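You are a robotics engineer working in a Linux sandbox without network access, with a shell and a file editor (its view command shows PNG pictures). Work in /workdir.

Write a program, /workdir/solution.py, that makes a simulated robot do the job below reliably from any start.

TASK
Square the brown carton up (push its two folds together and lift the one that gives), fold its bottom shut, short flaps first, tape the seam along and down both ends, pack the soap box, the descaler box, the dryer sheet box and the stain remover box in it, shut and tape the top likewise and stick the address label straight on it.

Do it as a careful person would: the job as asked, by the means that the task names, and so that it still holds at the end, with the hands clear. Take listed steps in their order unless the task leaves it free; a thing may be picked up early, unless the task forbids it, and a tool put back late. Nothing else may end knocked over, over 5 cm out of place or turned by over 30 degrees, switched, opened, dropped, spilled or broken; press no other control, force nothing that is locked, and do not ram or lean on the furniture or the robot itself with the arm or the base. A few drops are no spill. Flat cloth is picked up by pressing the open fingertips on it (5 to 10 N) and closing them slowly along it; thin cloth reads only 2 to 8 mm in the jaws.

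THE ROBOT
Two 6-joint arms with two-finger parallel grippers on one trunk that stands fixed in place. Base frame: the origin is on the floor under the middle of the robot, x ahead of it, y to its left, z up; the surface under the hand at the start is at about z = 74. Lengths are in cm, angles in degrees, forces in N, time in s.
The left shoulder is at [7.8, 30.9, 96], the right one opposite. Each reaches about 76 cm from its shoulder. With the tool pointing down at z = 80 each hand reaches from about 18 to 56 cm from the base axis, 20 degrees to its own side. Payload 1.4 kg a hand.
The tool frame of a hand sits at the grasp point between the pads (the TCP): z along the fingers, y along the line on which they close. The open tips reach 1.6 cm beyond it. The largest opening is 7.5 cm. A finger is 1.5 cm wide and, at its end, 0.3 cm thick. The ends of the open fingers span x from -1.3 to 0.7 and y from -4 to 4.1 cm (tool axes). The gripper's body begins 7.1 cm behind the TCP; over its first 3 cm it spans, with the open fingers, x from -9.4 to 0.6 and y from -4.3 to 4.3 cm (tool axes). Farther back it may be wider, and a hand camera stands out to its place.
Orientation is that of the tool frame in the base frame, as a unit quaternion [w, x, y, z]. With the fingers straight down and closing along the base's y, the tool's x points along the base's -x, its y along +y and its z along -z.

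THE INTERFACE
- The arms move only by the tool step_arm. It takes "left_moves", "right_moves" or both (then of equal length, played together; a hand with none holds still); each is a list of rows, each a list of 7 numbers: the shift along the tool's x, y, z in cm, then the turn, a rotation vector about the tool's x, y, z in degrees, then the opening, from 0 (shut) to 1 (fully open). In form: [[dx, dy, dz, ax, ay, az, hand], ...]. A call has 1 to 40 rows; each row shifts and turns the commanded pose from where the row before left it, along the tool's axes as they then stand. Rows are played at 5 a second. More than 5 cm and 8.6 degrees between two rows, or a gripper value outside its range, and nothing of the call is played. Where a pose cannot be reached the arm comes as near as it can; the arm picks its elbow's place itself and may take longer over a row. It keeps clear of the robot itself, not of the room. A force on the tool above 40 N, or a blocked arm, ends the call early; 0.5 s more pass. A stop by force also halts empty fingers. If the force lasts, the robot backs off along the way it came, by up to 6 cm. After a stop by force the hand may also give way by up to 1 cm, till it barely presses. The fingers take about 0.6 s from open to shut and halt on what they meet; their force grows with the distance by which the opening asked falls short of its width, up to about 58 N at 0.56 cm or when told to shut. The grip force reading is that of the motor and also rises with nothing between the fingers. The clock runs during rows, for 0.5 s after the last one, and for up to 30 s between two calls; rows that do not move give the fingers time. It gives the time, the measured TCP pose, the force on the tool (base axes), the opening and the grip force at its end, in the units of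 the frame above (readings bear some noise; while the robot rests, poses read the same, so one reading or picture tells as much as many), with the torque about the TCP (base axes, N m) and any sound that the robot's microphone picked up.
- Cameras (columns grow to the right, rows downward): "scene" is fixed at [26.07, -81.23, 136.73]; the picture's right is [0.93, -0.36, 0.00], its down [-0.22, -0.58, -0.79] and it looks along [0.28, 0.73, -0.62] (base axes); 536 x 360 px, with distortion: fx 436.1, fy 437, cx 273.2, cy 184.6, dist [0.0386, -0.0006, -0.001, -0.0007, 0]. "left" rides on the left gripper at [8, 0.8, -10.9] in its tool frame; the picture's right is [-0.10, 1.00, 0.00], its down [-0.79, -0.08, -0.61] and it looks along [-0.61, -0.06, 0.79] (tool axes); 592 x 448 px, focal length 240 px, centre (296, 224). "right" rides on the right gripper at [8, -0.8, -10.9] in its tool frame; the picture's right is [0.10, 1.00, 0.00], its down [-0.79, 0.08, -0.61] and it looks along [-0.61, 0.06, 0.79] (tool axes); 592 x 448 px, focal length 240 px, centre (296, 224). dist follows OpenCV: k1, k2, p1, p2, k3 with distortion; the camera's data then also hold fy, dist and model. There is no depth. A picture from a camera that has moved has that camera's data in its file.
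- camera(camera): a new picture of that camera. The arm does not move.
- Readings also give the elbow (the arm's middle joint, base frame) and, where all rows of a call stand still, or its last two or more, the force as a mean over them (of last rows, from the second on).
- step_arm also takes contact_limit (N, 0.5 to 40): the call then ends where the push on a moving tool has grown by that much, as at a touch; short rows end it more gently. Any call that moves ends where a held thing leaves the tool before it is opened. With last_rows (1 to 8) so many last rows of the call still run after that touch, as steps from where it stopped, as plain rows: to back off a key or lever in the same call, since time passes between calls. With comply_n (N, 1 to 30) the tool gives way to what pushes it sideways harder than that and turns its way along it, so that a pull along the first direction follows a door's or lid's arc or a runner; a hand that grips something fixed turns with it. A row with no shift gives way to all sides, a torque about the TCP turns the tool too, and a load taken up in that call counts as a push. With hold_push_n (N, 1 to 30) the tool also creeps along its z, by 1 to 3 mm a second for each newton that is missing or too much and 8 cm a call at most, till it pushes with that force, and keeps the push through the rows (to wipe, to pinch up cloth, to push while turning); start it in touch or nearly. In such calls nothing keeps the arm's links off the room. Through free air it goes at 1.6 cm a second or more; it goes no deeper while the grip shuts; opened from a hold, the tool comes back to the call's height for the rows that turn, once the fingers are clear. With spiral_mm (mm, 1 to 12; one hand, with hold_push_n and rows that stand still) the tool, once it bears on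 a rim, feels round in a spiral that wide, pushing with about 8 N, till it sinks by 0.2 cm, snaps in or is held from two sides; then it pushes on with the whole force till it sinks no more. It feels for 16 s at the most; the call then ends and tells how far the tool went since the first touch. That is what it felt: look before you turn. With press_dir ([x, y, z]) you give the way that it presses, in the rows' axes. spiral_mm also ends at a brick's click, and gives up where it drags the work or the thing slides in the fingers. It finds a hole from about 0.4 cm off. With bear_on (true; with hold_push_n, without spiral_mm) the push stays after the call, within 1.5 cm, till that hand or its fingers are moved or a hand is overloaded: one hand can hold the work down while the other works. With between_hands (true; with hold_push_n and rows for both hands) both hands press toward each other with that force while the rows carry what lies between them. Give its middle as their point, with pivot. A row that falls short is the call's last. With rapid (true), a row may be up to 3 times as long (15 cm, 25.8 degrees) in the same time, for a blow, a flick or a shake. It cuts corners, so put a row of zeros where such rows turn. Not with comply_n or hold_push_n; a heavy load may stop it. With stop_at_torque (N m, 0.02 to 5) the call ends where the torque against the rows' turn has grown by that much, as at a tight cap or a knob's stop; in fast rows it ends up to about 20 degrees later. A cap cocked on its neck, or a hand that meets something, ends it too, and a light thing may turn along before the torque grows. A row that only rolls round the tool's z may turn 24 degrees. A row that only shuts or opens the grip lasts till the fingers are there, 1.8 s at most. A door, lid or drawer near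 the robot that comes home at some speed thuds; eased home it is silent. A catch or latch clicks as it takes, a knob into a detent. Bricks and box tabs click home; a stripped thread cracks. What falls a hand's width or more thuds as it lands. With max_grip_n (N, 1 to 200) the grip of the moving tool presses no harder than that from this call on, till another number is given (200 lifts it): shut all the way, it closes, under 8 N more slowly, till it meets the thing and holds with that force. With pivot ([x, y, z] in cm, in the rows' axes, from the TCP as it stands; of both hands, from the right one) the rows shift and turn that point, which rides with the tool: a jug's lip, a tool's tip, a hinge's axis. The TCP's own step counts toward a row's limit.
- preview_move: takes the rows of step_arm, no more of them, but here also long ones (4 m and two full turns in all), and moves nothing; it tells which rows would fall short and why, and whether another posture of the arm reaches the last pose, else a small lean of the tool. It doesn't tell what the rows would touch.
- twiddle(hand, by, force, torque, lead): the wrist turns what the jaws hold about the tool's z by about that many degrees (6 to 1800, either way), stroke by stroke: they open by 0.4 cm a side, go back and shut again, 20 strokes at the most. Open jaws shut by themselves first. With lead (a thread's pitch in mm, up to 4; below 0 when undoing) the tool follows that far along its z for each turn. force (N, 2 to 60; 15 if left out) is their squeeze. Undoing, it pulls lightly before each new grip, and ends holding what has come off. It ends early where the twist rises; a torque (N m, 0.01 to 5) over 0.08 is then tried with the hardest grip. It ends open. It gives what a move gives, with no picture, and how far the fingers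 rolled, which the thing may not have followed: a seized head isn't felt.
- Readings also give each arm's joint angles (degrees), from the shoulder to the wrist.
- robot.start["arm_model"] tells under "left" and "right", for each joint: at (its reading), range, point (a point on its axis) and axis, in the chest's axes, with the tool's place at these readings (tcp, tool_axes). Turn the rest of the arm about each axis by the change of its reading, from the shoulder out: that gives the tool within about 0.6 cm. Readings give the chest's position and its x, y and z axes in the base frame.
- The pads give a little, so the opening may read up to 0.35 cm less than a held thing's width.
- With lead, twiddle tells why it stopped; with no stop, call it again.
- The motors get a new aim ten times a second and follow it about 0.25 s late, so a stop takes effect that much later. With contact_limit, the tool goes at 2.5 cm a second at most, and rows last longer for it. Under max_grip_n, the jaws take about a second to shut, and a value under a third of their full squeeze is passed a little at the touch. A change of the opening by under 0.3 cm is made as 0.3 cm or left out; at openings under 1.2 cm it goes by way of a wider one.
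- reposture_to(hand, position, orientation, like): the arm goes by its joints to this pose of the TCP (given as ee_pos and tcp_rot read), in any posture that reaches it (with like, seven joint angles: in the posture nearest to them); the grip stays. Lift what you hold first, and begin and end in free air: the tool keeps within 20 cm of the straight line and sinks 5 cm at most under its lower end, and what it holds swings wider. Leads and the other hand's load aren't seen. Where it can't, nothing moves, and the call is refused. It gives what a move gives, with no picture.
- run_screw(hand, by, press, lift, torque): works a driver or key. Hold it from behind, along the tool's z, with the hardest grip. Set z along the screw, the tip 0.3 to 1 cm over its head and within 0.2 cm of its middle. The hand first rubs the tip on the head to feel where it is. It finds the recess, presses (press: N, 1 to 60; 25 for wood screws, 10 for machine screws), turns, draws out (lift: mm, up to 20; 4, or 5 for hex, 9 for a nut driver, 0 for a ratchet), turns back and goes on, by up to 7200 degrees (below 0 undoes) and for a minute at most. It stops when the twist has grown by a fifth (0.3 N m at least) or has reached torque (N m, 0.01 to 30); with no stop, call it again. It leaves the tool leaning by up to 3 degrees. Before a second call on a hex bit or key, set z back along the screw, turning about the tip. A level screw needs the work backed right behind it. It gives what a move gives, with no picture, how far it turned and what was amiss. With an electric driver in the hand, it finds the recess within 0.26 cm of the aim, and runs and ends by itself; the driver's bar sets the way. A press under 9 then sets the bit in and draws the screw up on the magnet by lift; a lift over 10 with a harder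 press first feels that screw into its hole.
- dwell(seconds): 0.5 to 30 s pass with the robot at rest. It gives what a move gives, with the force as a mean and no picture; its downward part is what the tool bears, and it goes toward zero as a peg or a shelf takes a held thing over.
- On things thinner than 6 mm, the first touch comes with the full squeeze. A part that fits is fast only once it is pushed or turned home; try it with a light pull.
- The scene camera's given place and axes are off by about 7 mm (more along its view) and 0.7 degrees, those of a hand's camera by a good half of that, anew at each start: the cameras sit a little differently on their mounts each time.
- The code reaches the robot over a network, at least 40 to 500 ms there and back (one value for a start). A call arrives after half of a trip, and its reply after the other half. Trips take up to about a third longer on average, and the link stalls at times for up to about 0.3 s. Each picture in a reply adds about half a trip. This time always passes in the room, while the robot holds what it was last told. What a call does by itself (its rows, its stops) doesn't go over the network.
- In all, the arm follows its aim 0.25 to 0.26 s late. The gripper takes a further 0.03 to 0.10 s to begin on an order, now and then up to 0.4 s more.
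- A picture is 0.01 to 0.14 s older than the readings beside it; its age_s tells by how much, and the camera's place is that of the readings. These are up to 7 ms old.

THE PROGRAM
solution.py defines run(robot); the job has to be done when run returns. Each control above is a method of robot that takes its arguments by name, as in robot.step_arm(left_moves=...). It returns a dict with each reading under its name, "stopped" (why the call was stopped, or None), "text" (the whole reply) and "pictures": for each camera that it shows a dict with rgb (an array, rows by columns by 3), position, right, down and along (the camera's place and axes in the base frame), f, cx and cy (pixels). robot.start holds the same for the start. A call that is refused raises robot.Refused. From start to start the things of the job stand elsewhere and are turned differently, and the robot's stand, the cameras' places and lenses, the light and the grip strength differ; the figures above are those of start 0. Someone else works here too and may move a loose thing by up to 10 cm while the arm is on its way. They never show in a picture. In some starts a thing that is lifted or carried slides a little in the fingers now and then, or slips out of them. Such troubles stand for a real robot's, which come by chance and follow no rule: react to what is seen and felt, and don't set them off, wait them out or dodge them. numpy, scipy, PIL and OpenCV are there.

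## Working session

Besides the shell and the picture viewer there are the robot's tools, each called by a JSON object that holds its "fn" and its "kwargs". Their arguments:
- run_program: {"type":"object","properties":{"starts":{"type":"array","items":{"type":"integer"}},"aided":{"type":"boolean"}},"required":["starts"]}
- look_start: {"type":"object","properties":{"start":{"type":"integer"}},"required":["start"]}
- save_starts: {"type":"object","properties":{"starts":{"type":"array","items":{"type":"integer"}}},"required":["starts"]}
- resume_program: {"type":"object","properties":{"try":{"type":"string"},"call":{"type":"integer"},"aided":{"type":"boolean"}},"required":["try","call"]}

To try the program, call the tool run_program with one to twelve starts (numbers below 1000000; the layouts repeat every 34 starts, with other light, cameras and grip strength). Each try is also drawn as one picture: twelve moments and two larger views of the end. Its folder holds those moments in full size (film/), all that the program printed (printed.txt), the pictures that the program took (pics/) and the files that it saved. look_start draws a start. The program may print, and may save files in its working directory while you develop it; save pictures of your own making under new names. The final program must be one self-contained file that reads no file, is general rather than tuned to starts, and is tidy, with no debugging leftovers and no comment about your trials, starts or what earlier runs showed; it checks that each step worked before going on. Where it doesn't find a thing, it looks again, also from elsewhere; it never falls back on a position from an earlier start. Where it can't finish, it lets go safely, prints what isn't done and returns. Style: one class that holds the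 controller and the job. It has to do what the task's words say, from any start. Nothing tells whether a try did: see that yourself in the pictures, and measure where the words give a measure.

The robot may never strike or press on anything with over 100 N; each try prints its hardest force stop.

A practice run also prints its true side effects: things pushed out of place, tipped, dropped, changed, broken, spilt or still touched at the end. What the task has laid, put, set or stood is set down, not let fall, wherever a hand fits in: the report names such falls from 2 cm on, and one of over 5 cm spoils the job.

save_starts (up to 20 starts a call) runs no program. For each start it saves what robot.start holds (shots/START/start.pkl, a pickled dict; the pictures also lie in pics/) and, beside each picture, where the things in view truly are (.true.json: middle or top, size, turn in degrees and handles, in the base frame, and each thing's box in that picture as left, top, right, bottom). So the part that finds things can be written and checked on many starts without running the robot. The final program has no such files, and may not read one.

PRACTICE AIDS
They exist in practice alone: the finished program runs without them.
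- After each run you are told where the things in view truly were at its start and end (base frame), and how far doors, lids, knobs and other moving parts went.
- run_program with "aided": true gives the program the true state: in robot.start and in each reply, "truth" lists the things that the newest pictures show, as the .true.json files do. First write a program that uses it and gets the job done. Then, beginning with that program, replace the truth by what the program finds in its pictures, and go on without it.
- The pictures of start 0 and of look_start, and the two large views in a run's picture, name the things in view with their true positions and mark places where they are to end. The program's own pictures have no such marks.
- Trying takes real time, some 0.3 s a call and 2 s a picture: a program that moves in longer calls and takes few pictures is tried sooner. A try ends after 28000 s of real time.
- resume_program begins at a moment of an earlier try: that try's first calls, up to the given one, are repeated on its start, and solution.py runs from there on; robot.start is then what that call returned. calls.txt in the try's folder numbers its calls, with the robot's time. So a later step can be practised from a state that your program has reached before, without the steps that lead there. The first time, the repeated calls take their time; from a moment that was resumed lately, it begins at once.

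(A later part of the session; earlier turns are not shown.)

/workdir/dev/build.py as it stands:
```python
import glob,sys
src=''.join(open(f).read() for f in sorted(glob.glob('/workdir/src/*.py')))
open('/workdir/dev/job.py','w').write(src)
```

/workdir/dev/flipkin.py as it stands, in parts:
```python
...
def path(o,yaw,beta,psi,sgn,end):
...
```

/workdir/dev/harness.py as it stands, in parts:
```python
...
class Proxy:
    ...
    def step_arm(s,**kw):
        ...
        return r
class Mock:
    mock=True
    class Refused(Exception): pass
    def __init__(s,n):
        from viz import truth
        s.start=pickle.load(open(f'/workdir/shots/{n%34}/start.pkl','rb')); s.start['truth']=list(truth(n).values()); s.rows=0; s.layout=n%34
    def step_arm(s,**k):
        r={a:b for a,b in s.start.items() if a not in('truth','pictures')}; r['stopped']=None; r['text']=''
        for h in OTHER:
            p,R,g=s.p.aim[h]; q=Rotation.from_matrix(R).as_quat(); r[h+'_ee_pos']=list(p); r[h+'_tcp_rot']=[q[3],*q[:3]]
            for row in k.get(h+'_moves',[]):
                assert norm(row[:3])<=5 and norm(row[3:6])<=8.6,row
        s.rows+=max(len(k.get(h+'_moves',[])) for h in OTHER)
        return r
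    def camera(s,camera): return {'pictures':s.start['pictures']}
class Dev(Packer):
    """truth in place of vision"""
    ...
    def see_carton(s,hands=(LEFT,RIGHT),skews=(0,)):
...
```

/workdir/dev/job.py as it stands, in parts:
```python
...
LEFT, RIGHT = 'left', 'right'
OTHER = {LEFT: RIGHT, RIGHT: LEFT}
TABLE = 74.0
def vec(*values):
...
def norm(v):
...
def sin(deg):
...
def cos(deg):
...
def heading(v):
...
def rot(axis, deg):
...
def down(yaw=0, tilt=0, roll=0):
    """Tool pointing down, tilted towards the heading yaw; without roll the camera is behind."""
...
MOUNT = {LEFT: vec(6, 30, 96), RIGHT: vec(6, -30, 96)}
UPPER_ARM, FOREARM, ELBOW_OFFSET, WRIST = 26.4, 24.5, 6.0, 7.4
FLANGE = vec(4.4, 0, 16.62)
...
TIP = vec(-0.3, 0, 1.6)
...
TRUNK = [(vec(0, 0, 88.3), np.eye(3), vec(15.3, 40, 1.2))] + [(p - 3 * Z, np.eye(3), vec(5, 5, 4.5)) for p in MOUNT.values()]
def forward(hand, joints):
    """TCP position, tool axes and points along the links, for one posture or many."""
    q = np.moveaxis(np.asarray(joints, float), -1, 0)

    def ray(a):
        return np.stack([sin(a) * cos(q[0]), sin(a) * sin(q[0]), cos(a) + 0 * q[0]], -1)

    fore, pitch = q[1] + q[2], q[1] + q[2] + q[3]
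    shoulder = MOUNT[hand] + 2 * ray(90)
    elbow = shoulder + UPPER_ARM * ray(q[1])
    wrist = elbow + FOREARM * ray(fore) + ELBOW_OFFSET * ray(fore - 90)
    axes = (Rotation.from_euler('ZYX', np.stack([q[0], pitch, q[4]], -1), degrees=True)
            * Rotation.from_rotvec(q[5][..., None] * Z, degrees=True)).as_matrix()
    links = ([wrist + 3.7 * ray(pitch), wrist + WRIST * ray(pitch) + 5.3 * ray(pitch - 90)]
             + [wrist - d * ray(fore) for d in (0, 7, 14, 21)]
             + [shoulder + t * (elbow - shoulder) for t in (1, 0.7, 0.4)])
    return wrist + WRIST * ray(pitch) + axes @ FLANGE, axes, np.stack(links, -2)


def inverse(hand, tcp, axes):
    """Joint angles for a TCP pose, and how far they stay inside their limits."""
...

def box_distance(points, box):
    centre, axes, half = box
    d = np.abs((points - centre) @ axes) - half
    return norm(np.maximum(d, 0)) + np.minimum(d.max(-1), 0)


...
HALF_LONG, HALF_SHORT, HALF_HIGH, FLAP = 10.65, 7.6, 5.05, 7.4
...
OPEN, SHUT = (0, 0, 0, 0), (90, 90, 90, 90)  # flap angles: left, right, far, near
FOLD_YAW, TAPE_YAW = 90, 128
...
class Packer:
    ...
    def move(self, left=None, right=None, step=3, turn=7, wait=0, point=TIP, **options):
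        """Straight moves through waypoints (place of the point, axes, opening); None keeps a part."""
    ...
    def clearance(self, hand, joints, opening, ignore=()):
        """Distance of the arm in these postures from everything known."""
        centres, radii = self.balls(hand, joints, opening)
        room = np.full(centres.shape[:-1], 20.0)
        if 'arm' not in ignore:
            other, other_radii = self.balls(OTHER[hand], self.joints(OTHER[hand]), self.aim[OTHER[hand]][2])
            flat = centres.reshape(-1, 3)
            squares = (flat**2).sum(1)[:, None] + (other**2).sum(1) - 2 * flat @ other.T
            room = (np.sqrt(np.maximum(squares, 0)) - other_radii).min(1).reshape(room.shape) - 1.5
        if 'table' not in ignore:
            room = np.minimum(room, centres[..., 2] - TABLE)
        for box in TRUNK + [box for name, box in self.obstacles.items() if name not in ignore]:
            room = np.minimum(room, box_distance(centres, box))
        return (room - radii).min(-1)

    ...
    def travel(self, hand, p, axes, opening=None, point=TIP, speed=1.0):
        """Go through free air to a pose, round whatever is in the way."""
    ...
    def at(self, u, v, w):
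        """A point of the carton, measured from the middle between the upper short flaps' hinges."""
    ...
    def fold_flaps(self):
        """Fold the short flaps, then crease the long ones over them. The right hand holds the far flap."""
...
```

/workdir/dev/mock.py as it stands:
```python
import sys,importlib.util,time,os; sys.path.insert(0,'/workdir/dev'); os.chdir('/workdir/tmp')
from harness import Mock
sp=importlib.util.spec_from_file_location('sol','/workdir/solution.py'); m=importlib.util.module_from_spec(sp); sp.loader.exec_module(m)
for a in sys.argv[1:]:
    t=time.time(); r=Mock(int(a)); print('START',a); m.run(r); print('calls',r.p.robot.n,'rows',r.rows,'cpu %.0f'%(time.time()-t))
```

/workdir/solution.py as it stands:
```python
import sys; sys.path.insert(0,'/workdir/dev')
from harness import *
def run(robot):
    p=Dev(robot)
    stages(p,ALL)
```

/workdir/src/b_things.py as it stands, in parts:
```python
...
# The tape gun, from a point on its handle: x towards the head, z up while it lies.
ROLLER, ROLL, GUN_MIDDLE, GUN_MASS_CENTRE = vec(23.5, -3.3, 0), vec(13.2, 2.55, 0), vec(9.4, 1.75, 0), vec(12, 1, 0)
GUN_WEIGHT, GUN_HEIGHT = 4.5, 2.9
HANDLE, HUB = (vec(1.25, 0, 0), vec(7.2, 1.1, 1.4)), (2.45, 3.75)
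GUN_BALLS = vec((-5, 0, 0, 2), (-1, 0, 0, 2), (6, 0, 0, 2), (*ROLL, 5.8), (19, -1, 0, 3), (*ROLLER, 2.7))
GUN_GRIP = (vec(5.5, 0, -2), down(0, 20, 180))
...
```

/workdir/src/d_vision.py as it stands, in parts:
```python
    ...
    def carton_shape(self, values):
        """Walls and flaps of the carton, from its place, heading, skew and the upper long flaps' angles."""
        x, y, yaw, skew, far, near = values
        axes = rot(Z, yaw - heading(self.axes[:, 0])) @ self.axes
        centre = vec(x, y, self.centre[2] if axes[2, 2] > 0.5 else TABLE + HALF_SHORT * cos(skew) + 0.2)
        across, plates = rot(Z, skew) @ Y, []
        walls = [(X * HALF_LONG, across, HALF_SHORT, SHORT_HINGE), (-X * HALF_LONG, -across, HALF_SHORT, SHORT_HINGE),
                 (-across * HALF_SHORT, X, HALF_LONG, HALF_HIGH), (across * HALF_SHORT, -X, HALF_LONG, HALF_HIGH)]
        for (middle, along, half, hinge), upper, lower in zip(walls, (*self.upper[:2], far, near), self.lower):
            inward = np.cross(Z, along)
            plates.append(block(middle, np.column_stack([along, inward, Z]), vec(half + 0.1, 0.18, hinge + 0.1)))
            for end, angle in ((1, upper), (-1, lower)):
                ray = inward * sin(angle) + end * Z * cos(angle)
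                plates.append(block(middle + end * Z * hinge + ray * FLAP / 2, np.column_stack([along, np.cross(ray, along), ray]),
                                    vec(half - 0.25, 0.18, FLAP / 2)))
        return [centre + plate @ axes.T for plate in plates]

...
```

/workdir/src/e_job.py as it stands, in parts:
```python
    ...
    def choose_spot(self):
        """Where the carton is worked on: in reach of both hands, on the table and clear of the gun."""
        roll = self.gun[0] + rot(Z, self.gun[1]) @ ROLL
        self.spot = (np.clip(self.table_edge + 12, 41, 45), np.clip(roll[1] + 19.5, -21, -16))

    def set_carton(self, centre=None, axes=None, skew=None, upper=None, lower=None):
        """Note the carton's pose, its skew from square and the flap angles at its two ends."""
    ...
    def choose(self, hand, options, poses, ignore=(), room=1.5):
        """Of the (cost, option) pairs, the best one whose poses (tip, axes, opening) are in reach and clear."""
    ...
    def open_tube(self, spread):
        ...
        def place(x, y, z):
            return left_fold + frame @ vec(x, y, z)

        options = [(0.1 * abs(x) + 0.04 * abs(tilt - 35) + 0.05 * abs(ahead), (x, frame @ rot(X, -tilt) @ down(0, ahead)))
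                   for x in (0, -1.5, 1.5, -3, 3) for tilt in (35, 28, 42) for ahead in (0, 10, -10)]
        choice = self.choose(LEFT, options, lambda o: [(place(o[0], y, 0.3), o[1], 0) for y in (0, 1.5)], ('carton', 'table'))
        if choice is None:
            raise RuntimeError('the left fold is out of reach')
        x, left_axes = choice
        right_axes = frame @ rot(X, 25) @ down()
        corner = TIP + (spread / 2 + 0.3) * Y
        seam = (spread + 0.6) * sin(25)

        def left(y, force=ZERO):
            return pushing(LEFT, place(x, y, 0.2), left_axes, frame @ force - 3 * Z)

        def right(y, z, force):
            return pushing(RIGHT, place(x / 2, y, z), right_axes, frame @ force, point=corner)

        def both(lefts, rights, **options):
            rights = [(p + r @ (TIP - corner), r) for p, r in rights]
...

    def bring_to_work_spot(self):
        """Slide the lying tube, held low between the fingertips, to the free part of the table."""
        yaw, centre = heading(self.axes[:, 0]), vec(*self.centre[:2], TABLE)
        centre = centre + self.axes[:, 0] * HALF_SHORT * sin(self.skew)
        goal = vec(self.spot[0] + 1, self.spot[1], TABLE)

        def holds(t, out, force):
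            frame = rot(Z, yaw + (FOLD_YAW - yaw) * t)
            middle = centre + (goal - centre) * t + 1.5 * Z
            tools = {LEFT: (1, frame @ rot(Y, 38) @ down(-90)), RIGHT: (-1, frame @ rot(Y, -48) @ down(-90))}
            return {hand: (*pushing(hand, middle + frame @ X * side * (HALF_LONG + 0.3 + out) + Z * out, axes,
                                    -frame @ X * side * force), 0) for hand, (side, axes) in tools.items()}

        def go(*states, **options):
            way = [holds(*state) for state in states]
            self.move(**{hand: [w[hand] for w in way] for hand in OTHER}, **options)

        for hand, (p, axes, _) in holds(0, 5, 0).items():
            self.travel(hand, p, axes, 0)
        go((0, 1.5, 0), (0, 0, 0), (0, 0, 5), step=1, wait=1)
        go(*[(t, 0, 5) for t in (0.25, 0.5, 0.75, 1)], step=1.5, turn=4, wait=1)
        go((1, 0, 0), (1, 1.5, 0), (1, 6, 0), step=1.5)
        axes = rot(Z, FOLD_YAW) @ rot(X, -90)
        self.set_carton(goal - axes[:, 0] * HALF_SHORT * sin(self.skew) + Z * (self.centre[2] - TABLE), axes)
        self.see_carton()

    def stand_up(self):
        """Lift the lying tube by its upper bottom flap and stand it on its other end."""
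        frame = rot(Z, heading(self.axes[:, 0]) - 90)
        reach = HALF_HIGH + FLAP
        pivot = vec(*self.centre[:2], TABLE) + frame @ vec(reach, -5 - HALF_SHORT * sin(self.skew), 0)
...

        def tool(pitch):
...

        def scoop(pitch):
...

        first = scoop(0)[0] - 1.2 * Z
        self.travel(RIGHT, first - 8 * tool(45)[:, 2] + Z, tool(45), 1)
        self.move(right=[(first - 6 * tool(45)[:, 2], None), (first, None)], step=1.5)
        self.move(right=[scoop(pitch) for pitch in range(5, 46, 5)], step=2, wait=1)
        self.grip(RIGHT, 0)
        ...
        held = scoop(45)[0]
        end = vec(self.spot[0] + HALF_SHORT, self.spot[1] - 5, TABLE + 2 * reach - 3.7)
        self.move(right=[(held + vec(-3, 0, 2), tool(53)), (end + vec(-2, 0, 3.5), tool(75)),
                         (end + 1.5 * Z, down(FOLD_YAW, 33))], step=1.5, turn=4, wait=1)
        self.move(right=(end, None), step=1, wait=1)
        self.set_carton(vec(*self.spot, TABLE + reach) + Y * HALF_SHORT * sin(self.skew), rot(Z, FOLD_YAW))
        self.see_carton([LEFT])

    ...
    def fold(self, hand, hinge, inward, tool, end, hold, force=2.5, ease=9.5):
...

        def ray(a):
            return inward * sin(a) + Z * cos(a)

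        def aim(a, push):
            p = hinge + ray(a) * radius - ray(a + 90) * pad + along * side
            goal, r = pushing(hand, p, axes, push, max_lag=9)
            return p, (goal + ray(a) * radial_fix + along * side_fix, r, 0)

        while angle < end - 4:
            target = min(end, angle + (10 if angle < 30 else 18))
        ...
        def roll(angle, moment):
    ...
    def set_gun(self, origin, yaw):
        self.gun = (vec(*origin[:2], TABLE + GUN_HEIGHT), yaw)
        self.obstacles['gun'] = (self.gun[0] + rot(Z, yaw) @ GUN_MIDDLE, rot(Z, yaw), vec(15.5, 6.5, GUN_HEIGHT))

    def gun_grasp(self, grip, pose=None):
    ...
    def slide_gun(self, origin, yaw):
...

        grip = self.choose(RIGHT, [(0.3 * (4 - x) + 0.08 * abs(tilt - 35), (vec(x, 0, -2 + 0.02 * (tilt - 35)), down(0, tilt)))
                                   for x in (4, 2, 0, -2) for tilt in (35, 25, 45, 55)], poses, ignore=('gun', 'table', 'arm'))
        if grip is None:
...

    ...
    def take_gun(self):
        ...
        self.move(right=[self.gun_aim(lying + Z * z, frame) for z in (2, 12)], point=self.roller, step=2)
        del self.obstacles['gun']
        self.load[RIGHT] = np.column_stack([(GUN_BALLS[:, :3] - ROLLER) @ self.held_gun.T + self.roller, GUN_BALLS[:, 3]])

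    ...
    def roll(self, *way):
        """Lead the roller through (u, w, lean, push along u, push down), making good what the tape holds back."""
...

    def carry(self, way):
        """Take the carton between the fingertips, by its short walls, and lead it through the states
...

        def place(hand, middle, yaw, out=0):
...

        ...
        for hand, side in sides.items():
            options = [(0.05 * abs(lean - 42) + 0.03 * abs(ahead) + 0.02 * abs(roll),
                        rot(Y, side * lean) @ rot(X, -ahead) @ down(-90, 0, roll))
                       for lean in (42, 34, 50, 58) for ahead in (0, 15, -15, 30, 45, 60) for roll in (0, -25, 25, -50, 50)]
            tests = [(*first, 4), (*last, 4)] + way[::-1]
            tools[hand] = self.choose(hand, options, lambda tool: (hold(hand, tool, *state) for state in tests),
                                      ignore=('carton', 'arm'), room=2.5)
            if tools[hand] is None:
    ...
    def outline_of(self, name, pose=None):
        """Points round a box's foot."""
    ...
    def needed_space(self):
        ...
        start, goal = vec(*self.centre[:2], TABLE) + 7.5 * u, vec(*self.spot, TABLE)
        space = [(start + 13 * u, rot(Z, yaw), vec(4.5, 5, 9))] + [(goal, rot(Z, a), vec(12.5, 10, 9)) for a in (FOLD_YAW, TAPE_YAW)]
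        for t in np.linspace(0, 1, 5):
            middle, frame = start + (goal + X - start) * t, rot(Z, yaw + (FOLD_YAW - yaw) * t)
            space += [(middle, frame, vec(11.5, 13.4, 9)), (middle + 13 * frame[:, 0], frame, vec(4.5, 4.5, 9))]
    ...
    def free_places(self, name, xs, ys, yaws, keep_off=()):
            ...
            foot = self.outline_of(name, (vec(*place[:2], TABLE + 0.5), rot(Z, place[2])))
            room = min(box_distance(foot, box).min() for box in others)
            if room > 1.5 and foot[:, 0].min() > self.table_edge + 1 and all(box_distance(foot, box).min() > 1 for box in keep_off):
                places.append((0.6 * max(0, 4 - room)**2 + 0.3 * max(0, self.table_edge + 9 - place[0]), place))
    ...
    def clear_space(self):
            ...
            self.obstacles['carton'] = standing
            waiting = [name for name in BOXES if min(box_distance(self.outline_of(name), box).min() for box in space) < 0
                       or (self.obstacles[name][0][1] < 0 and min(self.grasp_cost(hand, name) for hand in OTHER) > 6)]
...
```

```bash
cd /workdir; python - <<'E'
s=open('/workdir/dev/harness.py').read()
s=s.replace("s.rows=0; s.layout=n%34","""s.rows=0; s.layout=n%34; s.pushes=[]
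        def spy(hand,p,axes,*a,**k):
            P,R=PUSH(hand,p,axes,*a,**k); pt=k.get('point',a[2] if len(a)>2 else TIP); s.pushes=s.pushes[-40:]+[(hand,P-R@pt,R,p-axes@pt,axes)]; return P,R
        job.pushing=spy""")
s=s.replace("p,R,g=s.p.aim[h]; q=Rot","""p,R,g=s.p.aim[h]
            for hh,P1,R1,P0,R0 in s.pushes[::-1]:
                if hh==h and np.abs(R1-R).max()<1e-6 and norm(P1-p)<4: p,R=P0+p-P1,R0; break
            q=Rot""")
s=s.replace("class Mock:","PUSH=job.pushing\nclass Mock:")
open('/workdir/dev/harness.py','w').write(s)
s=open('/workdir/src/e_job.py').read()
s=s.replace('''        right_axes = frame @ rot(X, 25) @ down()
        corner = TIP + (spread / 2 + 0.3) * Y
        seam = (spread + 0.6) * sin(25)
''','''        options = [(0.1 * ahead + 0.3 * (25 - tilt), frame @ rot(X, tilt) @ down(0, ahead))
                   for tilt in (25, 20) for ahead in (0, 8, 16, 24, 32)]
        right_axes = self.choose(RIGHT, options, lambda axes: [(place(x / 2, y, z), axes, 0.2) for y, z in ((-38, 6), (-37, 1), (-21, 17))],
                                 ('carton', 'table', 'arm'), 0.5)
        if right_axes is None:
            raise RuntimeError('the right fold is out of reach')
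        corner = TIP + (spread / 2 + 0.3) * Y
        seam = (spread + 0.6) * right_axes[2, 1]
''')
s=s.replace('''        self.obstacles['gun'] = (self.gun[0] + rot(Z, yaw) @ GUN_MIDDLE, rot(Z, yaw), vec(15.5, 6.5, GUN_HEIGHT))
''','''        for name, (middle, half) in GUN_PARTS.items():
            self.obstacles[name] = (self.gun[0] + rot(Z, yaw) @ middle, rot(Z, yaw), half)
''')
s=s.replace("ignore=('gun', 'table', 'arm')","ignore=(*GUN_PARTS, 'table', 'arm')")
s=s.replace("        del self.obstacles['gun']\n","        for name in GUN_PARTS:\n            del self.obstacles[name]\n")
open('/workdir/src/e_job.py','w').write(s)
s=open('/workdir/src/b_things.py').read()
s=s.replace("ROLLER, ROLL, GUN_MIDDLE, GUN_MASS_CENTRE = vec(23.5, -3.3, 0), vec(13.2, 2.55, 0), vec(9.4, 1.75, 0), vec(12, 1, 0)","ROLLER, ROLL, GUN_MASS_CENTRE = vec(23.5, -3.3, 0), vec(13.2, 2.55, 0), vec(12, 1, 0)")
s=s.replace("GUN_BALLS =","GUN_PARTS = {'handle': HANDLE, 'roll': (ROLL, vec(5.2, 5.2, 2.9)), 'roller': (vec(21, -1.5, 0), vec(4, 3.2, 2.9))}\nGUN_BALLS =")
open('/workdir/src/b_things.py','w').write(s)
E
python dev/build.py; export OMP_NUM_THREADS=1 OPENBLAS_NUM_THREADS=1; time python dev/mock.py 3 0 2>&1 | cut -c1-220
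```

```text
START 3
   edge 25 spot [ 41.  -19.7] gun [ 39.6 -44.5  76.9] 13 flat [42.4 -9.  74.5] 90
FAILED stand_up the right arm has no clear way to [ 30. -32.  93.]
calls 25 rows 269 cpu 4
START 0
   edge 30 spot [ 42. -21.] gun [ 54.  -55.8  76.9] -4 flat [ 52.2 -27.4  74.5] 90
   moved stai l [53.4 -5.3] -> [41. 25.] 97 c1.0
#25 open_tube:710/square_up:638 R[ 52.3 -42.7  91.7] e0.0 F0 g0.30 !!right margin 2 [-24.5  59.2  29.7  85.8 -29.  -19.8]
FAILED bring_to_work_spot the right arm has no clear way to [ 49. -34.  80.]
calls 28 rows 286 cpu 5
real	0m8.749s
user	0m8.289s
sys	0m0.341s
```

```bash
cd /workdir; cat > tmp/g.py <<'E'
import sys; sys.path.insert(0,'/workdir/dev')
from harness import *
r=Mock(3); p=Dev(r)
reach=12.45
for cx,cy in [(x,y) for y in (-21,-17) for x in (42,44,46,48,50,52)]:
  out=''
  for yaw in (90,):
    frame=rot(Z,yaw-90)
    pivot=vec(cx,cy,TABLE)+frame@vec(reach,-5,0); edge=vec(-2*reach,0,15)
    tool=lambda pitch: frame@rot(Y,pitch-90)@down(90,33)
    def scoop(pitch): return pivot+frame@(rot(Y,pitch)@edge+rot(Y,45)@vec(3.7,0,3.75*(1-pitch/50)))
    first=scoop(0)-1.2*Z
    for P in (first-8*tool(45)[:,2]+Z,first-6*tool(45)[:,2],first,scoop(20),scoop(45)):
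        q,m=inverse(RIGHT,P-tool(45)@TIP,tool(45)); out+=f' m{m:.0f}/c{p.clearance(RIGHT,q,1,("arm",)):.0f}'
  print(cx,cy,out,inverse(RIGHT,first-6*tool(45)[:,2]-tool(45)@TIP,tool(45))[0],q)
E
python tmp/g.py
```

```text
42 -21  m-6/c3 m3/c3 m12/c4 m22/c4 m24/c5 [ -24.1  -36.3  156.2   31.9  -47.7 -115.4] [ -4.4   0.5 114.   22.7 -36.1 -93.9]
44 -21  m-1/c3 m6/c4 m16/c5 m23/c5 m24/c5 [ -21.1  -31.   154.5   25.5  -46.2 -111.6] [ -4.2   4.8 109.6  22.7 -35.9 -93.7]
46 -21  m3/c4 m9/c4 m19/c5 m23/c5 m25/c5 [ -18.8  -25.7  152.3   20.3  -45.  -108.8] [ -4.    9.  104.8  23.1 -35.7 -93.4]
48 -21  m6/c4 m11/c4 m22/c5 m24/c5 m25/c5 [ -16.9  -20.5  149.7   16.2  -43.9 -106.6] [ -3.7  13.3  99.7  23.8 -35.6 -93.3]
50 -21  m9/c4 m13/c5 m23/c5 m24/c5 m25/c5 [ -15.4  -15.5  146.8   12.9  -43.  -104.9] [ -3.6  17.6  94.2  24.9 -35.5 -93.1]
52 -21  m11/c5 m15/c5 m23/c5 m24/c5 m25/c4 [ -14.1  -10.7  143.5   10.5  -42.3 -103.5] [ -3.4  22.   88.3  26.4 -35.4 -92.9]
42 -17  m15/c2 m14/c2 m10/c4 m31/c4 m30/c5 [ -7.8 -44.4 160.7  22.7 -38.3 -97. ] [  2.7  -0.2 115.4  18.5 -31.1 -87.8]
44 -17  m17/c2 m16/c3 m14/c4 m31/c5 m30/c5 [ -6.7 -37.1 158.7  16.9 -37.6 -96. ] [  2.6   4.2 110.9  18.8 -31.2 -87.9]
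46 -17  m19/c3 m19/c4 m17/c5 m31/c5 m30/c5 [ -5.9 -30.4 156.3  12.1 -37.1 -95.3] [  2.4   8.4 106.1  19.4 -31.3 -88. ]
48 -17  m20/c4 m22/c4 m21/c5 m31/c5 m30/c5 [ -5.3 -24.2 153.4   8.5 -36.7 -94.7] [  2.3  12.7 101.   20.3 -31.4 -88.1]
50 -17  m21/c4 m24/c5 m26/c5 m30/c5 m30/c5 [ -4.8 -18.4 150.1   5.7 -36.3 -94.2] [  2.2  17.   95.5  21.5 -31.5 -88.2]
52 -17  m21/c5 m24/c5 m30/c5 m30/c5 m30/c4 [ -4.4 -13.1 146.6   3.7 -36.  -93.8] [  2.1  21.4  89.6  23.1 -31.5 -88.3]
```

```bash
cd /workdir; python - <<'E'
s=open('/workdir/src/d_vision.py').read()
s=s.replace("rot(Z, skew) @ Y","rot(Z, -skew) @ Y")
open('/workdir/src/d_vision.py','w').write(s)
s=open('/workdir/src/e_job.py').read()
a=s.index("    def bring_to_work_spot(self):"); b=s.index("    def stand_up(self):")
s=s[:a]+'''    def bring_to_work_spot(self):
        """Slide the lying tube, held low between the fingertips, to the free part of the table."""
        yaw, foot = heading(self.axes[:, 0]), HALF_SHORT * sin(self.skew)
        start, goal = vec(*self.centre[:2], TABLE + 1.6) + self.axes[:, 0] * foot, vec(*self.lying_spot, TABLE + 1.6)
        if norm(goal - start) > 2.5 or abs(yaw - FOLD_YAW) > 5:
            self.carry([(start + (goal - start) * t, yaw + (FOLD_YAW - yaw) * t, 0, 5) for t in (0, 0.33, 0.67, 1)], self.skew)
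            self.set_carton(vec(goal[0], goal[1] - foot, self.centre[2]), rot(Z, FOLD_YAW) @ rot(X, -90))
            self.see_carton()

'''+s[b:]
s=s.replace("    def carry(self, way):","    def carry(self, way, overhang=0):")
s=s.replace('''            options = [(0.05 * abs(lean - 42) + 0.03 * abs(ahead) + 0.02 * abs(roll),
                        rot(Y, side * lean) @ rot(X, -ahead) @ down(-90, 0, roll))
                       for lean in (42, 34, 50, 58) for ahead in (0, 15, -15, 30, 45, 60) for roll in (0, -25, 25, -50, 50)]''','''            options = [(0.05 * abs(lean - 42) + 0.03 * abs(ahead) + 0.02 * abs(roll),
                        rot(Y, side * (lean - 0.7 * side * overhang)) @ rot(X, -ahead) @ down(-90, 0, roll))
                       for lean in (42, 34, 50, 58) for ahead in (0, 15, -15, 30, 45, 60) for roll in (0, -25, 25, -50, 50)]''')
s=s.replace("ignore=('carton', 'arm'), room=2.5)","ignore=('carton', 'arm'), room=min(2.5, way[0][0][2] - TABLE - 0.3))")
s=s.replace('''        self.spot = (np.clip(self.table_edge + 12, 41, 45), np.clip(roll[1] + 19.5, -21, -16))
''','''        self.spot = (np.clip(self.table_edge + 12, 41, 45), np.clip(roll[1] + 19.5, -21, -16))
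        self.lying_spot = (np.clip(self.table_edge + 21, 42, 46), max(self.spot[1] + 1, -17))
''')
s=s.replace("start + (goal + X - start) * t","start + (vec(*self.lying_spot, TABLE) - start) * t")
s=s.replace('''        self.travel(RIGHT, first - 8 * tool(45)[:, 2] + Z, tool(45), 1)
        self.move(right=[(first - 6 * tool(45)[:, 2], None), (first, None)], step=1.5)
''','''        self.travel(RIGHT, first + vec(-8, -1.5, 3.5), tool(45), 1)
        self.move(right=[(first + vec(-5.5, -1, 2.5), None), (first, None)], step=1.5)
''')
open('/workdir/src/e_job.py','w').write(s)
E
python - <<'E'
import sys; sys.path.insert(0,'/workdir/dev')
from harness import *
T=rot(Y,-45)@down(90,33); print(T.round(2))
first=vec(5.27,0,15+.04-1.2)
for g in (3.75,-3.75): print(first+T[:,1]*g)
E
```

```text
[[ 0.4 -0.7  0.6]
 [-0.8  0.   0.5]
 [-0.4 -0.7 -0.6]]
[ 2.6  0.  11.2]
[ 7.9 -0.  16.5]
```

```bash
cd /workdir; python dev/build.py; export OMP_NUM_THREADS=1 OPENBLAS_NUM_THREADS=1; time python dev/mock.py 3 0 2>&1 | cut -c1-220
```

```text
START 3
   edge 25 spot [ 41.  -19.7] gun [ 39.6 -44.5  76.9] 13 flat [42.4 -9.  74.5] 90
#33 stand_up:752 R[ 48.6 -24.7  96.7] e0.0 F1 g0.30 !!right margin 0 [ -1.5  37.1  56.2  87.7 -33.  -91.8]
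#42 fold:787/fold_flaps:829 L[ 45.8 -14.2  94. ] e1.3 F1 g0.30 R[ 48.6 -24.7  95.2] e0.7 F1 g0.30 !!left margin -11 [-45.5  66.2  14.2  68.7  14.4  20.7]
#43 fold:787/fold_flaps:829 L[ 44.5 -14.8  92.3] e1.4 F1 g0.30 R[ 48.6 -24.7  95.2] e0.6 F1 g0.30 !!left margin 0 [-47.   62.6  25.2  63.6  12.5  19.7]
   moved soap l [29.6 16.2] -> [35.  0.] 68 c0.0
   moved desc l [44.7 35.2] -> [35.  0.] 67 c0.0
   moved drye l [46.5 22.9] -> [35.  0.] 62 c0.0
   moved stai l [57.9 13.4] -> [35.  0.] 69 c0.0
calls 360 rows 3204 cpu 33
START 0
   edge 30 spot [ 42. -21.] gun [ 54.  -55.8  76.9] -4 flat [ 52.2 -27.4  74.5] 90
   moved soap l [41.6  1.5] -> [41.  7.] 97 c0.2
   moved stai l [53.4 -5.3] -> [41. 25.] 75 c1.0
#33 open_tube:711/square_up:639 R[ 52.3 -42.7  91.7] e0.0 F0 g0.30 !!right margin 2 [-24.5  59.2  29.7  85.8 -29.  -19.8]
#50 stand_up:752 R[ 49.6 -26.   96.7] e0.0 F0 g0.30 !!right margin -4 [ -3.3  41.2  49.4  91.5 -32.9 -93.9]
#51 stand_up:754 R[ 49.6 -26.   95.2] e0.0 F0 g0.30 !!right margin 1 [ -3.3  40.2  54.6  87.3 -32.9 -93.9]
#55 fold:787/fold_flaps:829 L[ 47.4 -10.9  97. ] e1.3 F2 g0.30 R[ 49.6 -26.   95.2] e1.1 F0 g0.30 !!right margin 1 [ -2.5  40.8  55.   87.4 -34.4 -93.6]
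#56 fold:787/fold_flaps:829 L[ 47.4 -11.9  96.9] e1.1 F2 g0.30 R[ 49.6 -26.   95.2] e1.1 F0 g0.30 !!right margin 1 [ -2.5  40.8  55.   87.4 -34.4 -93.6]
#57 fold:787/fold_flaps:829 L[ 47.4 -12.9  96.5] e1.0 F2 g0.30 R[ 49.6 -26.   95.2] e1.0 F0 g0.30 !!right margin 1 [ -2.6  40.8  55.   87.4 -34.3 -93.6]
#58 fold:787/fold_flaps:829 L[ 47.4 -13.8  96. ] e1.1 F2 g0.30 R[ 49.6 -26.   95.2] e1.0 F0 g0.30 !!right margin 1 [ -2.7  40.8  55.   87.4 -34.2 -93.7]
#59 fold:787/fold_flaps:829 L[ 47.4 -15.1  94.7] e1.5 F2 g0.30 R[ 49.6 -26.   95.2] e0.8 F0 g0.30 !!left margin -11 [-44.7  66.4  14.1  65.2  16.3  20.7] !!right margin 1 [ -2.8  40.8  55.   87.4 -33.9 -93.7]
#60 fold:787/fold_flaps:829 L[ 46.1 -16.   93.1] e2.8 F2 g0.30 R[ 49.6 -26.   95.2] e0.6 F0 g0.30 !!left margin -11 [-46.7  67.9  14.2  68.8  12.9  20. ] !!right margin 1 [ -3.   40.8  55.   87.3 -33.3 -93.7]
#61 fold:787/fold_flaps:829 L[ 45.1 -16.3  91.2] e2.2 F2 g0.30 R[ 49.6 -26.   95.2] e0.6 F0 g0.30 !!left margin -11 [-47.5  69.6  14.3  67.9  11.9  19.2] !!right margin 1 [ -3.2  40.8  55.   87.3 -32.5 -93.8]
#62 fold:787/fold_flaps:829 L[ 45.1 -16.   89.4] e2.0 F2 g0.30 R[ 49.6 -26.   95.2] e0.9 F0 g0.30 !!left margin -3 [-47.1  67.8  22.   63.   11.5  19.4] !!right margin 1 [ -3.4  40.8  55.   87.2 -31.4 -94. ]
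#63 fold:787/fold_flaps:829 L[ 45.1 -15.5  88.2] e2.2 F2 g0.30 R[ 49.6 -26.   95.2] e1.2 F0 g0.30 !!right margin 1 [ -3.6  40.8  55.   87.1 -30.5 -94.1]
#64 fold_flaps:831 L[41.9 -6.  98.2] e0.0 F2 g0.30 R[ 49.6 -26.   95.2] e0.0 F0 g0.30 !!right margin 1 [ -3.3  40.2  54.6  87.3 -32.9 -93.9]
#66 fold_flaps:835 L[ 49.5 -13.7  95.5] e0.0 F2 g0.30 R[ 49.6 -26.   95.2] e0.0 F0 g0.30 !!right margin 1 [ -3.3  40.2  54.6  87.3 -32.9 -93.9]
   chose gun_rest right cost 5.6 base [np.float64(5.24)]
   moved desc l [49.3 18.7] -> [41.  0.] 29 c0.0
   moved drye l [51.9  5.2] -> [41.  0.] 43 c0.0
   moved stai l [41. 25.] -> [41.  0.] 44 c0.0
calls 366 rows 3217 cpu 48
real	1m21.086s
user	1m16.333s
sys	0m3.281s
```

```bash
cd /workdir; cat dev/exp_flaps.py | cut -c1-250; cat > tmp/g.py <<'E'
import sys; sys.path.insert(0,'/workdir/dev')
from harness import *
import harness,io,contextlib
def test(x,y,yaw,z):
    r=Mock(3); p=Dev(r); M={}
    p.set_carton(vec(x,y,z),rot(Z,yaw),0,OPEN,OPEN)
    P,R=p.at(-5,-7.5,4),p.axes@down(0,33); p.aim[RIGHT]=(P-R@TIP,R,0); p.reading=r.step_arm(left_moves=[])
    def play(paths,**k):
        for h,path in paths.items():
            f=[i.lineno for i in inspect.stack(0) if i.function=='fold_flaps'][0]
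            M[h,f]=min([M.get((h,f),99)]+[inverse(h,*a[:2])[1] for a in path[::2]+path[-1:]]); p.aim[h]=path[-1]
        p.reading=r.step_arm(left_moves=[]); return True
    p.play=play; p.travel=lambda h,P,R,g=None,**k: play({h:[(P-R@TIP,R,0)]})
    p.fold_flaps()
    return ' '.join('%s%d@%d'%(h[0],*min((v,f) for (hh,f),v in M.items() if hh==h)) for h in OTHER)
for yaw in (90,82):
  for y in (-10,-13,-16):
    print(yaw,y,' | '.join(f'{x}: '+test(x,y,yaw,86.45) for x in (36,39,41.5,44)))
E
export OMP_NUM_THREADS=1 OPENBLAS_NUM_THREADS=1; time python tmp/g.py; grep -n "def fold_flaps" dev/job.py
```

```text
import sys; sys.path.insert(0,'/workdir/dev')
from ctl import *
O=np.zeros(3)
def run(robot):
    c=C(robot,'/workdir/runs/044_start3/a.pkl')
    G=rot(Z,89); o=A(40.2,-16.2,91.3)
    P=lambda x,y,z:o+G@A(x,y,z); U,V=G[:,0],G[:,1]
    def pinch(b,x=6.5): Q=G@rot(X,-b); return P(0,-7.5,0.35)+Q@A(x,-0.15,4.0),Q@down(180,69)
    if not c.fold('right',P(-10.65,0,0),U,lambda a:(G@down(np.interp(a,(40,80),(-30,-8)),np.interp(a,(25,70),(50,36))),0,np.interp(a,(40,90),(-3,0.6))),112,lambda a:pinch(0)+(0,O)): return
    def roll(b,M): return (*lean('left',*pinch(b),-Z*4,M=-U*M),0)
    c.move(left=roll(15,30),step=1,turn=4,wait=1); c.cpose()
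    RP=G@down(-8,36)
    def press(x,z,F=0): return (*lean('right',P(x,0.6,z),RP,A(0,0,-F)),0)
    c.move(right=[press(-5.5,3.5),press(5.0,3.5),press(5.0,-0.5,6)],step=2,wait=1); c.cpose()
    c.move(left=roll(47,45),step=1,turn=4,wait=1); c.cpose()
    c.move(right=[press(5.0,3),(P(0,2,9),G@down(-30,40))],step=2); c.cpose()
    RN=lambda a:G@down(-75,np.interp(a,(30,80),(50,35)))
    c.move(left=roll(64,42),right=[(P(-2,10,10),RN(0)),(P(-3,9,6.5),RN(0))],turn=4); c.cpose(); c.save('b')
    def held(a): b=np.interp(a,(35,65),(64,42)); return pinch(b)+(0,-U*30*(b-35)/31)
    if not c.fold('right',P(-3,7.5,0.35),-V,lambda a:(RN(a),0,0),88,held,f=4,ease=20): return
    c.move(right=[(P(-3,2,2),RN(90)),(P(-3,5,6),RN(90)),(P(-3,8,9),RN(90))],left=pinch(36)); c.cpose()
    c.move(left=(None,None,0.4),wait=2); c.move(left=pinch(36,14)+(0.4,)); c.cpose(); c.pic('scene'); c.save('c')
90 -10 36: l17@834 r19@829 | 39: l16@834 r16@829 | 41.5: l16@834 r11@829 | 44: l16@834 r5@829
90 -13 36: l20@834 r17@829 | 39: l19@834 r13@829 | 41.5: l19@834 r9@829 | 44: l16@829 r3@829
90 -16 36: l23@834 r14@829 | 39: l22@834 r11@829 | 41.5: l17@829 r7@829 | 44: l-10@829 r1@829
82 -10 36: l13@834 r26@829 | 39: l13@834 r22@829 | 41.5: l13@834 r19@829 | 44: l13@834 r15@829
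82 -13 36: l15@834 r23@829 | 39: l14@834 r20@829 | 41.5: l14@834 r17@829 | 44: l-10@829 r13@829
82 -16 36: l17@834 r20@829 | 39: l16@834 r17@829 | 41.5: l-10@829 r14@829 | 44: l-10@829 r10@829
816:    def fold_flaps(self):
real	0m2.300s
user	0m2.124s
sys	0m0.106s
```

```bash
cd /workdir; python - <<'E'
s=open('/workdir/src/e_job.py').read()
s=s.replace('''        self.lying_spot = (np.clip(self.table_edge + 21, 42, 46), max(self.spot[1] + 1, -17))
''','''        self.lying_spot = (np.clip(self.table_edge + 21, 42, 46), -16)
        self.folding_spot = (max(self.table_edge + 9, 39), -13)
''')
s=s.replace('''        end = vec(self.spot[0] + HALF_SHORT, self.spot[1] - 5, TABLE + 2 * reach - 3.7)
        self.move(right=[(held + vec(-3, 0, 2), tool(53)), (end + vec(-2, 0, 3.5), tool(75)),
                         (end + 1.5 * Z, down(FOLD_YAW, 33))], step=1.5, turn=4, wait=1)
        self.move(right=(end, None), step=1, wait=1)
        self.set_carton(vec(*self.spot, TABLE + reach) + Y * HALF_SHORT * sin(self.skew), rot(Z, FOLD_YAW))
''','''        self.set_carton(vec(*self.folding_spot, TABLE + reach), rot(Z, FOLD_YAW - 4))
        end = self.at(-5 - HALF_SHORT * sin(self.skew), -7.5, 4)
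        self.move(right=[(held + vec(-3, 0, 2), tool(53)), (end + vec(-2, 0, 3.5), tool(75)),
                         (end + 1.5 * Z, self.axes @ down(0, 33))], step=1.5, turn=4, wait=1)
        self.move(right=(end, None), step=1, wait=1)
''')
s=s.replace('''[(goal, rot(Z, a), vec(12.5, 10, 9)) for a in (FOLD_YAW, TAPE_YAW)]
''','''[(goal, rot(Z, a), vec(12.5, 10, 9)) for a in (FOLD_YAW, TAPE_YAW)]
        space.append((vec(*self.folding_spot, TABLE), rot(Z, FOLD_YAW), vec(14.5, 10, 9)))
''')
open('/workdir/src/e_job.py','w').write(s)
s=open('/workdir/src/a_base.py').read()
s=s.replace('''    axes = (Rotation.from_euler('ZYX', np.stack([q[0], pitch, q[4]], -1), degrees=True)
            * Rotation.from_rotvec(q[5][..., None] * Z, degrees=True)).as_matrix()
    links = ([wrist + 3.7 * ray(pitch), wrist + WRIST * ray(pitch) + 5.3 * ray(pitch - 90)]
             + [wrist - d * ray(fore) for d in (0, 7, 14, 21)]
             + [shoulder + t * (elbow - shoulder) for t in (1, 0.7, 0.4)])
    return wrist + WRIST * ray(pitch) + axes @ FLANGE, axes, np.stack(links, -2)
''','''    ahead, under, side = ray(pitch), ray(pitch + 90), np.stack([-s[0], c[0], 0 * s[0]], -1)
    swung = c[4, ..., None] * side + s[4, ..., None] * ahead
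    axes = np.stack([c[5, ..., None] * under + s[5, ..., None] * swung, c[5, ..., None] * swung - s[5, ..., None] * under,
                     c[4, ..., None] * ahead - s[4, ..., None] * side], -1)
    links = ([wrist + 3.7 * ahead, wrist + WRIST * ahead - 5.3 * under] + [wrist - d * forearm for d in (0, 7, 14, 21)]
             + [shoulder + t * (elbow - shoulder) for t in (1, 0.7, 0.4)])
    return wrist + WRIST * ahead + axes @ FLANGE, axes, np.stack(links, -2)
''')
s=s.replace('''
    def ray(a):
        return np.stack([sin(a) * cos(q[0]), sin(a) * sin(q[0]), cos(a) + 0 * q[0]], -1)

    fore, pitch = q[1] + q[2], q[1] + q[2] + q[3]
    shoulder = MOUNT[hand] + 2 * ray(90)
    elbow = shoulder + UPPER_ARM * ray(q[1])
    wrist = elbow + FOREARM * ray(fore) + ELBOW_OFFSET * ray(fore - 90)
''','''    s, c = sin(q), cos(q)
    outward = np.stack([c[0], s[0], 0 * s[0]], -1)

    def ray(angle):
        return sin(angle)[..., None] * outward + cos(angle)[..., None] * Z

    forearm, pitch = ray(q[1] + q[2]), q[1] + q[2] + q[3]
    shoulder = MOUNT[hand] + 2 * outward
    elbow = shoulder + UPPER_ARM * ray(q[1])
    wrist = elbow + FOREARM * forearm + ELBOW_OFFSET * ray(q[1] + q[2] - 90)
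''')
s=s.replace('''def box_distance(points, box):
    centre, axes, half = box
    d = np.abs((points - centre) @ axes) - half
    return norm(np.maximum(d, 0)) + np.minimum(d.max(-1), 0)
''','''def box_distance(points, *boxes):
    """Distance of each point from the nearest of the boxes (centre, axes, half size)."""
    centres, axes, halves = map(np.array, zip(*boxes))
    d = np.abs(np.swapaxes(axes, 1, 2) @ (points.reshape(-1, 3).T - centres[..., None])) - halves[..., None]
    return (np.sqrt((np.maximum(d, 0)**2).sum(1)) + np.minimum(d.max(1), 0)).min(0).reshape(points.shape[:-1])
''')
open('/workdir/src/a_base.py','w').write(s)
s=open('/workdir/src/c_control.py').read()
s=s.replace('''        for box in TRUNK + [box for name, box in self.obstacles.items() if name not in ignore]:
            room = np.minimum(room, box_distance(centres, box))
''','''        room = np.minimum(room, box_distance(centres, *TRUNK, *[box for name, box in self.obstacles.items() if name not in ignore]))
''')
open('/workdir/src/c_control.py','w').write(s)
s=open('/workdir/src/e_job.py').read()
s=s.replace("room = min(box_distance(foot, box).min() for box in others)","room = box_distance(foot, *others).min()")
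s=s.replace("all(box_distance(foot, box).min() > 1 for box in keep_off)","(not keep_off or box_distance(foot, *keep_off).min() > 1)")
s=s.replace("min(box_distance(self.outline_of(name), box).min() for box in space) < 0","box_distance(self.outline_of(name), *space).min() < 0")
open('/workdir/src/e_job.py','w').write(s)
E
cp dev/job.py tmp/oldjob.py; python dev/build.py; python - <<'E'
import sys; sys.path[:0]=['/workdir/dev','/workdir/tmp']
import job,oldjob,numpy as np
q=np.random.uniform(-80,80,(5,6))
for a,b in zip(job.forward('left',q),oldjob.forward('left',q)): print(abs(a-b).max())
for a,b in zip(job.forward('left',q[0]),oldjob.forward('left',q[0])): print(abs(a-b).max())
E
export OMP_NUM_THREADS=1 OPENBLAS_NUM_THREADS=1; (python dev/mock.py $(seq 0 2 33) > tmp/mock0.txt 2>&1 & python dev/mock.py $(seq 1 2 33) > tmp/mock1.txt 2>&1; wait); cat tmp/mock[01].txt | grep -c '!!'; cat tmp/mock[01].txt | grep -E 'START|FAILED|calls|Error' | paste -sd' ' | sed 's/START/\n/g' | cut -c1-160
```

```text
1.4210854715202004e-14
3.608224830031759e-16
1.7763568394002505e-15
1.4210854715202004e-14
2.220446049250313e-16
0.0
11

 0 calls 382 rows 3348 cpu 29 
 2     t=time.time(); r=Mock(int(a)); print('
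',a); m.run(r); print('calls',r.p.robot.n,'rows',r.rows,'cpu %.0f'%(time.time()-t)) AssertionError: [3.4852119943849154, -3.8785904775445426, -0.580257626814065
 1 calls 375 rows 3278 cpu 26 
 3 calls 362 rows 3177 cpu 18 
 5 calls 368 rows 3278 cpu 23 
 7 calls 375 rows 3228 cpu 22 
 9 calls 368 rows 3250 cpu 19 
 11 calls 378 rows 3314 cpu 22 
 13 calls 373 rows 3250 cpu 23 
 15 calls 375 rows 3258 cpu 23 
 17 calls 366 rows 3234 cpu 19 
 19 calls 374 rows 3262 cpu 28 
 21 calls 358 rows 3112 cpu 20 
 23 calls 384 rows 3305 cpu 22 
 25 FAILED clear_space the boxes could not be set aside calls 104 rows 389 cpu 11 
 27 FAILED square_up the right fold is out of reach calls 13 rows 103 cpu 1 
 29 calls 374 rows 3271 cpu 22 
 31 calls 368 rows 3137 cpu 18 
 33 calls 368 rows 3215 cpu 22
```

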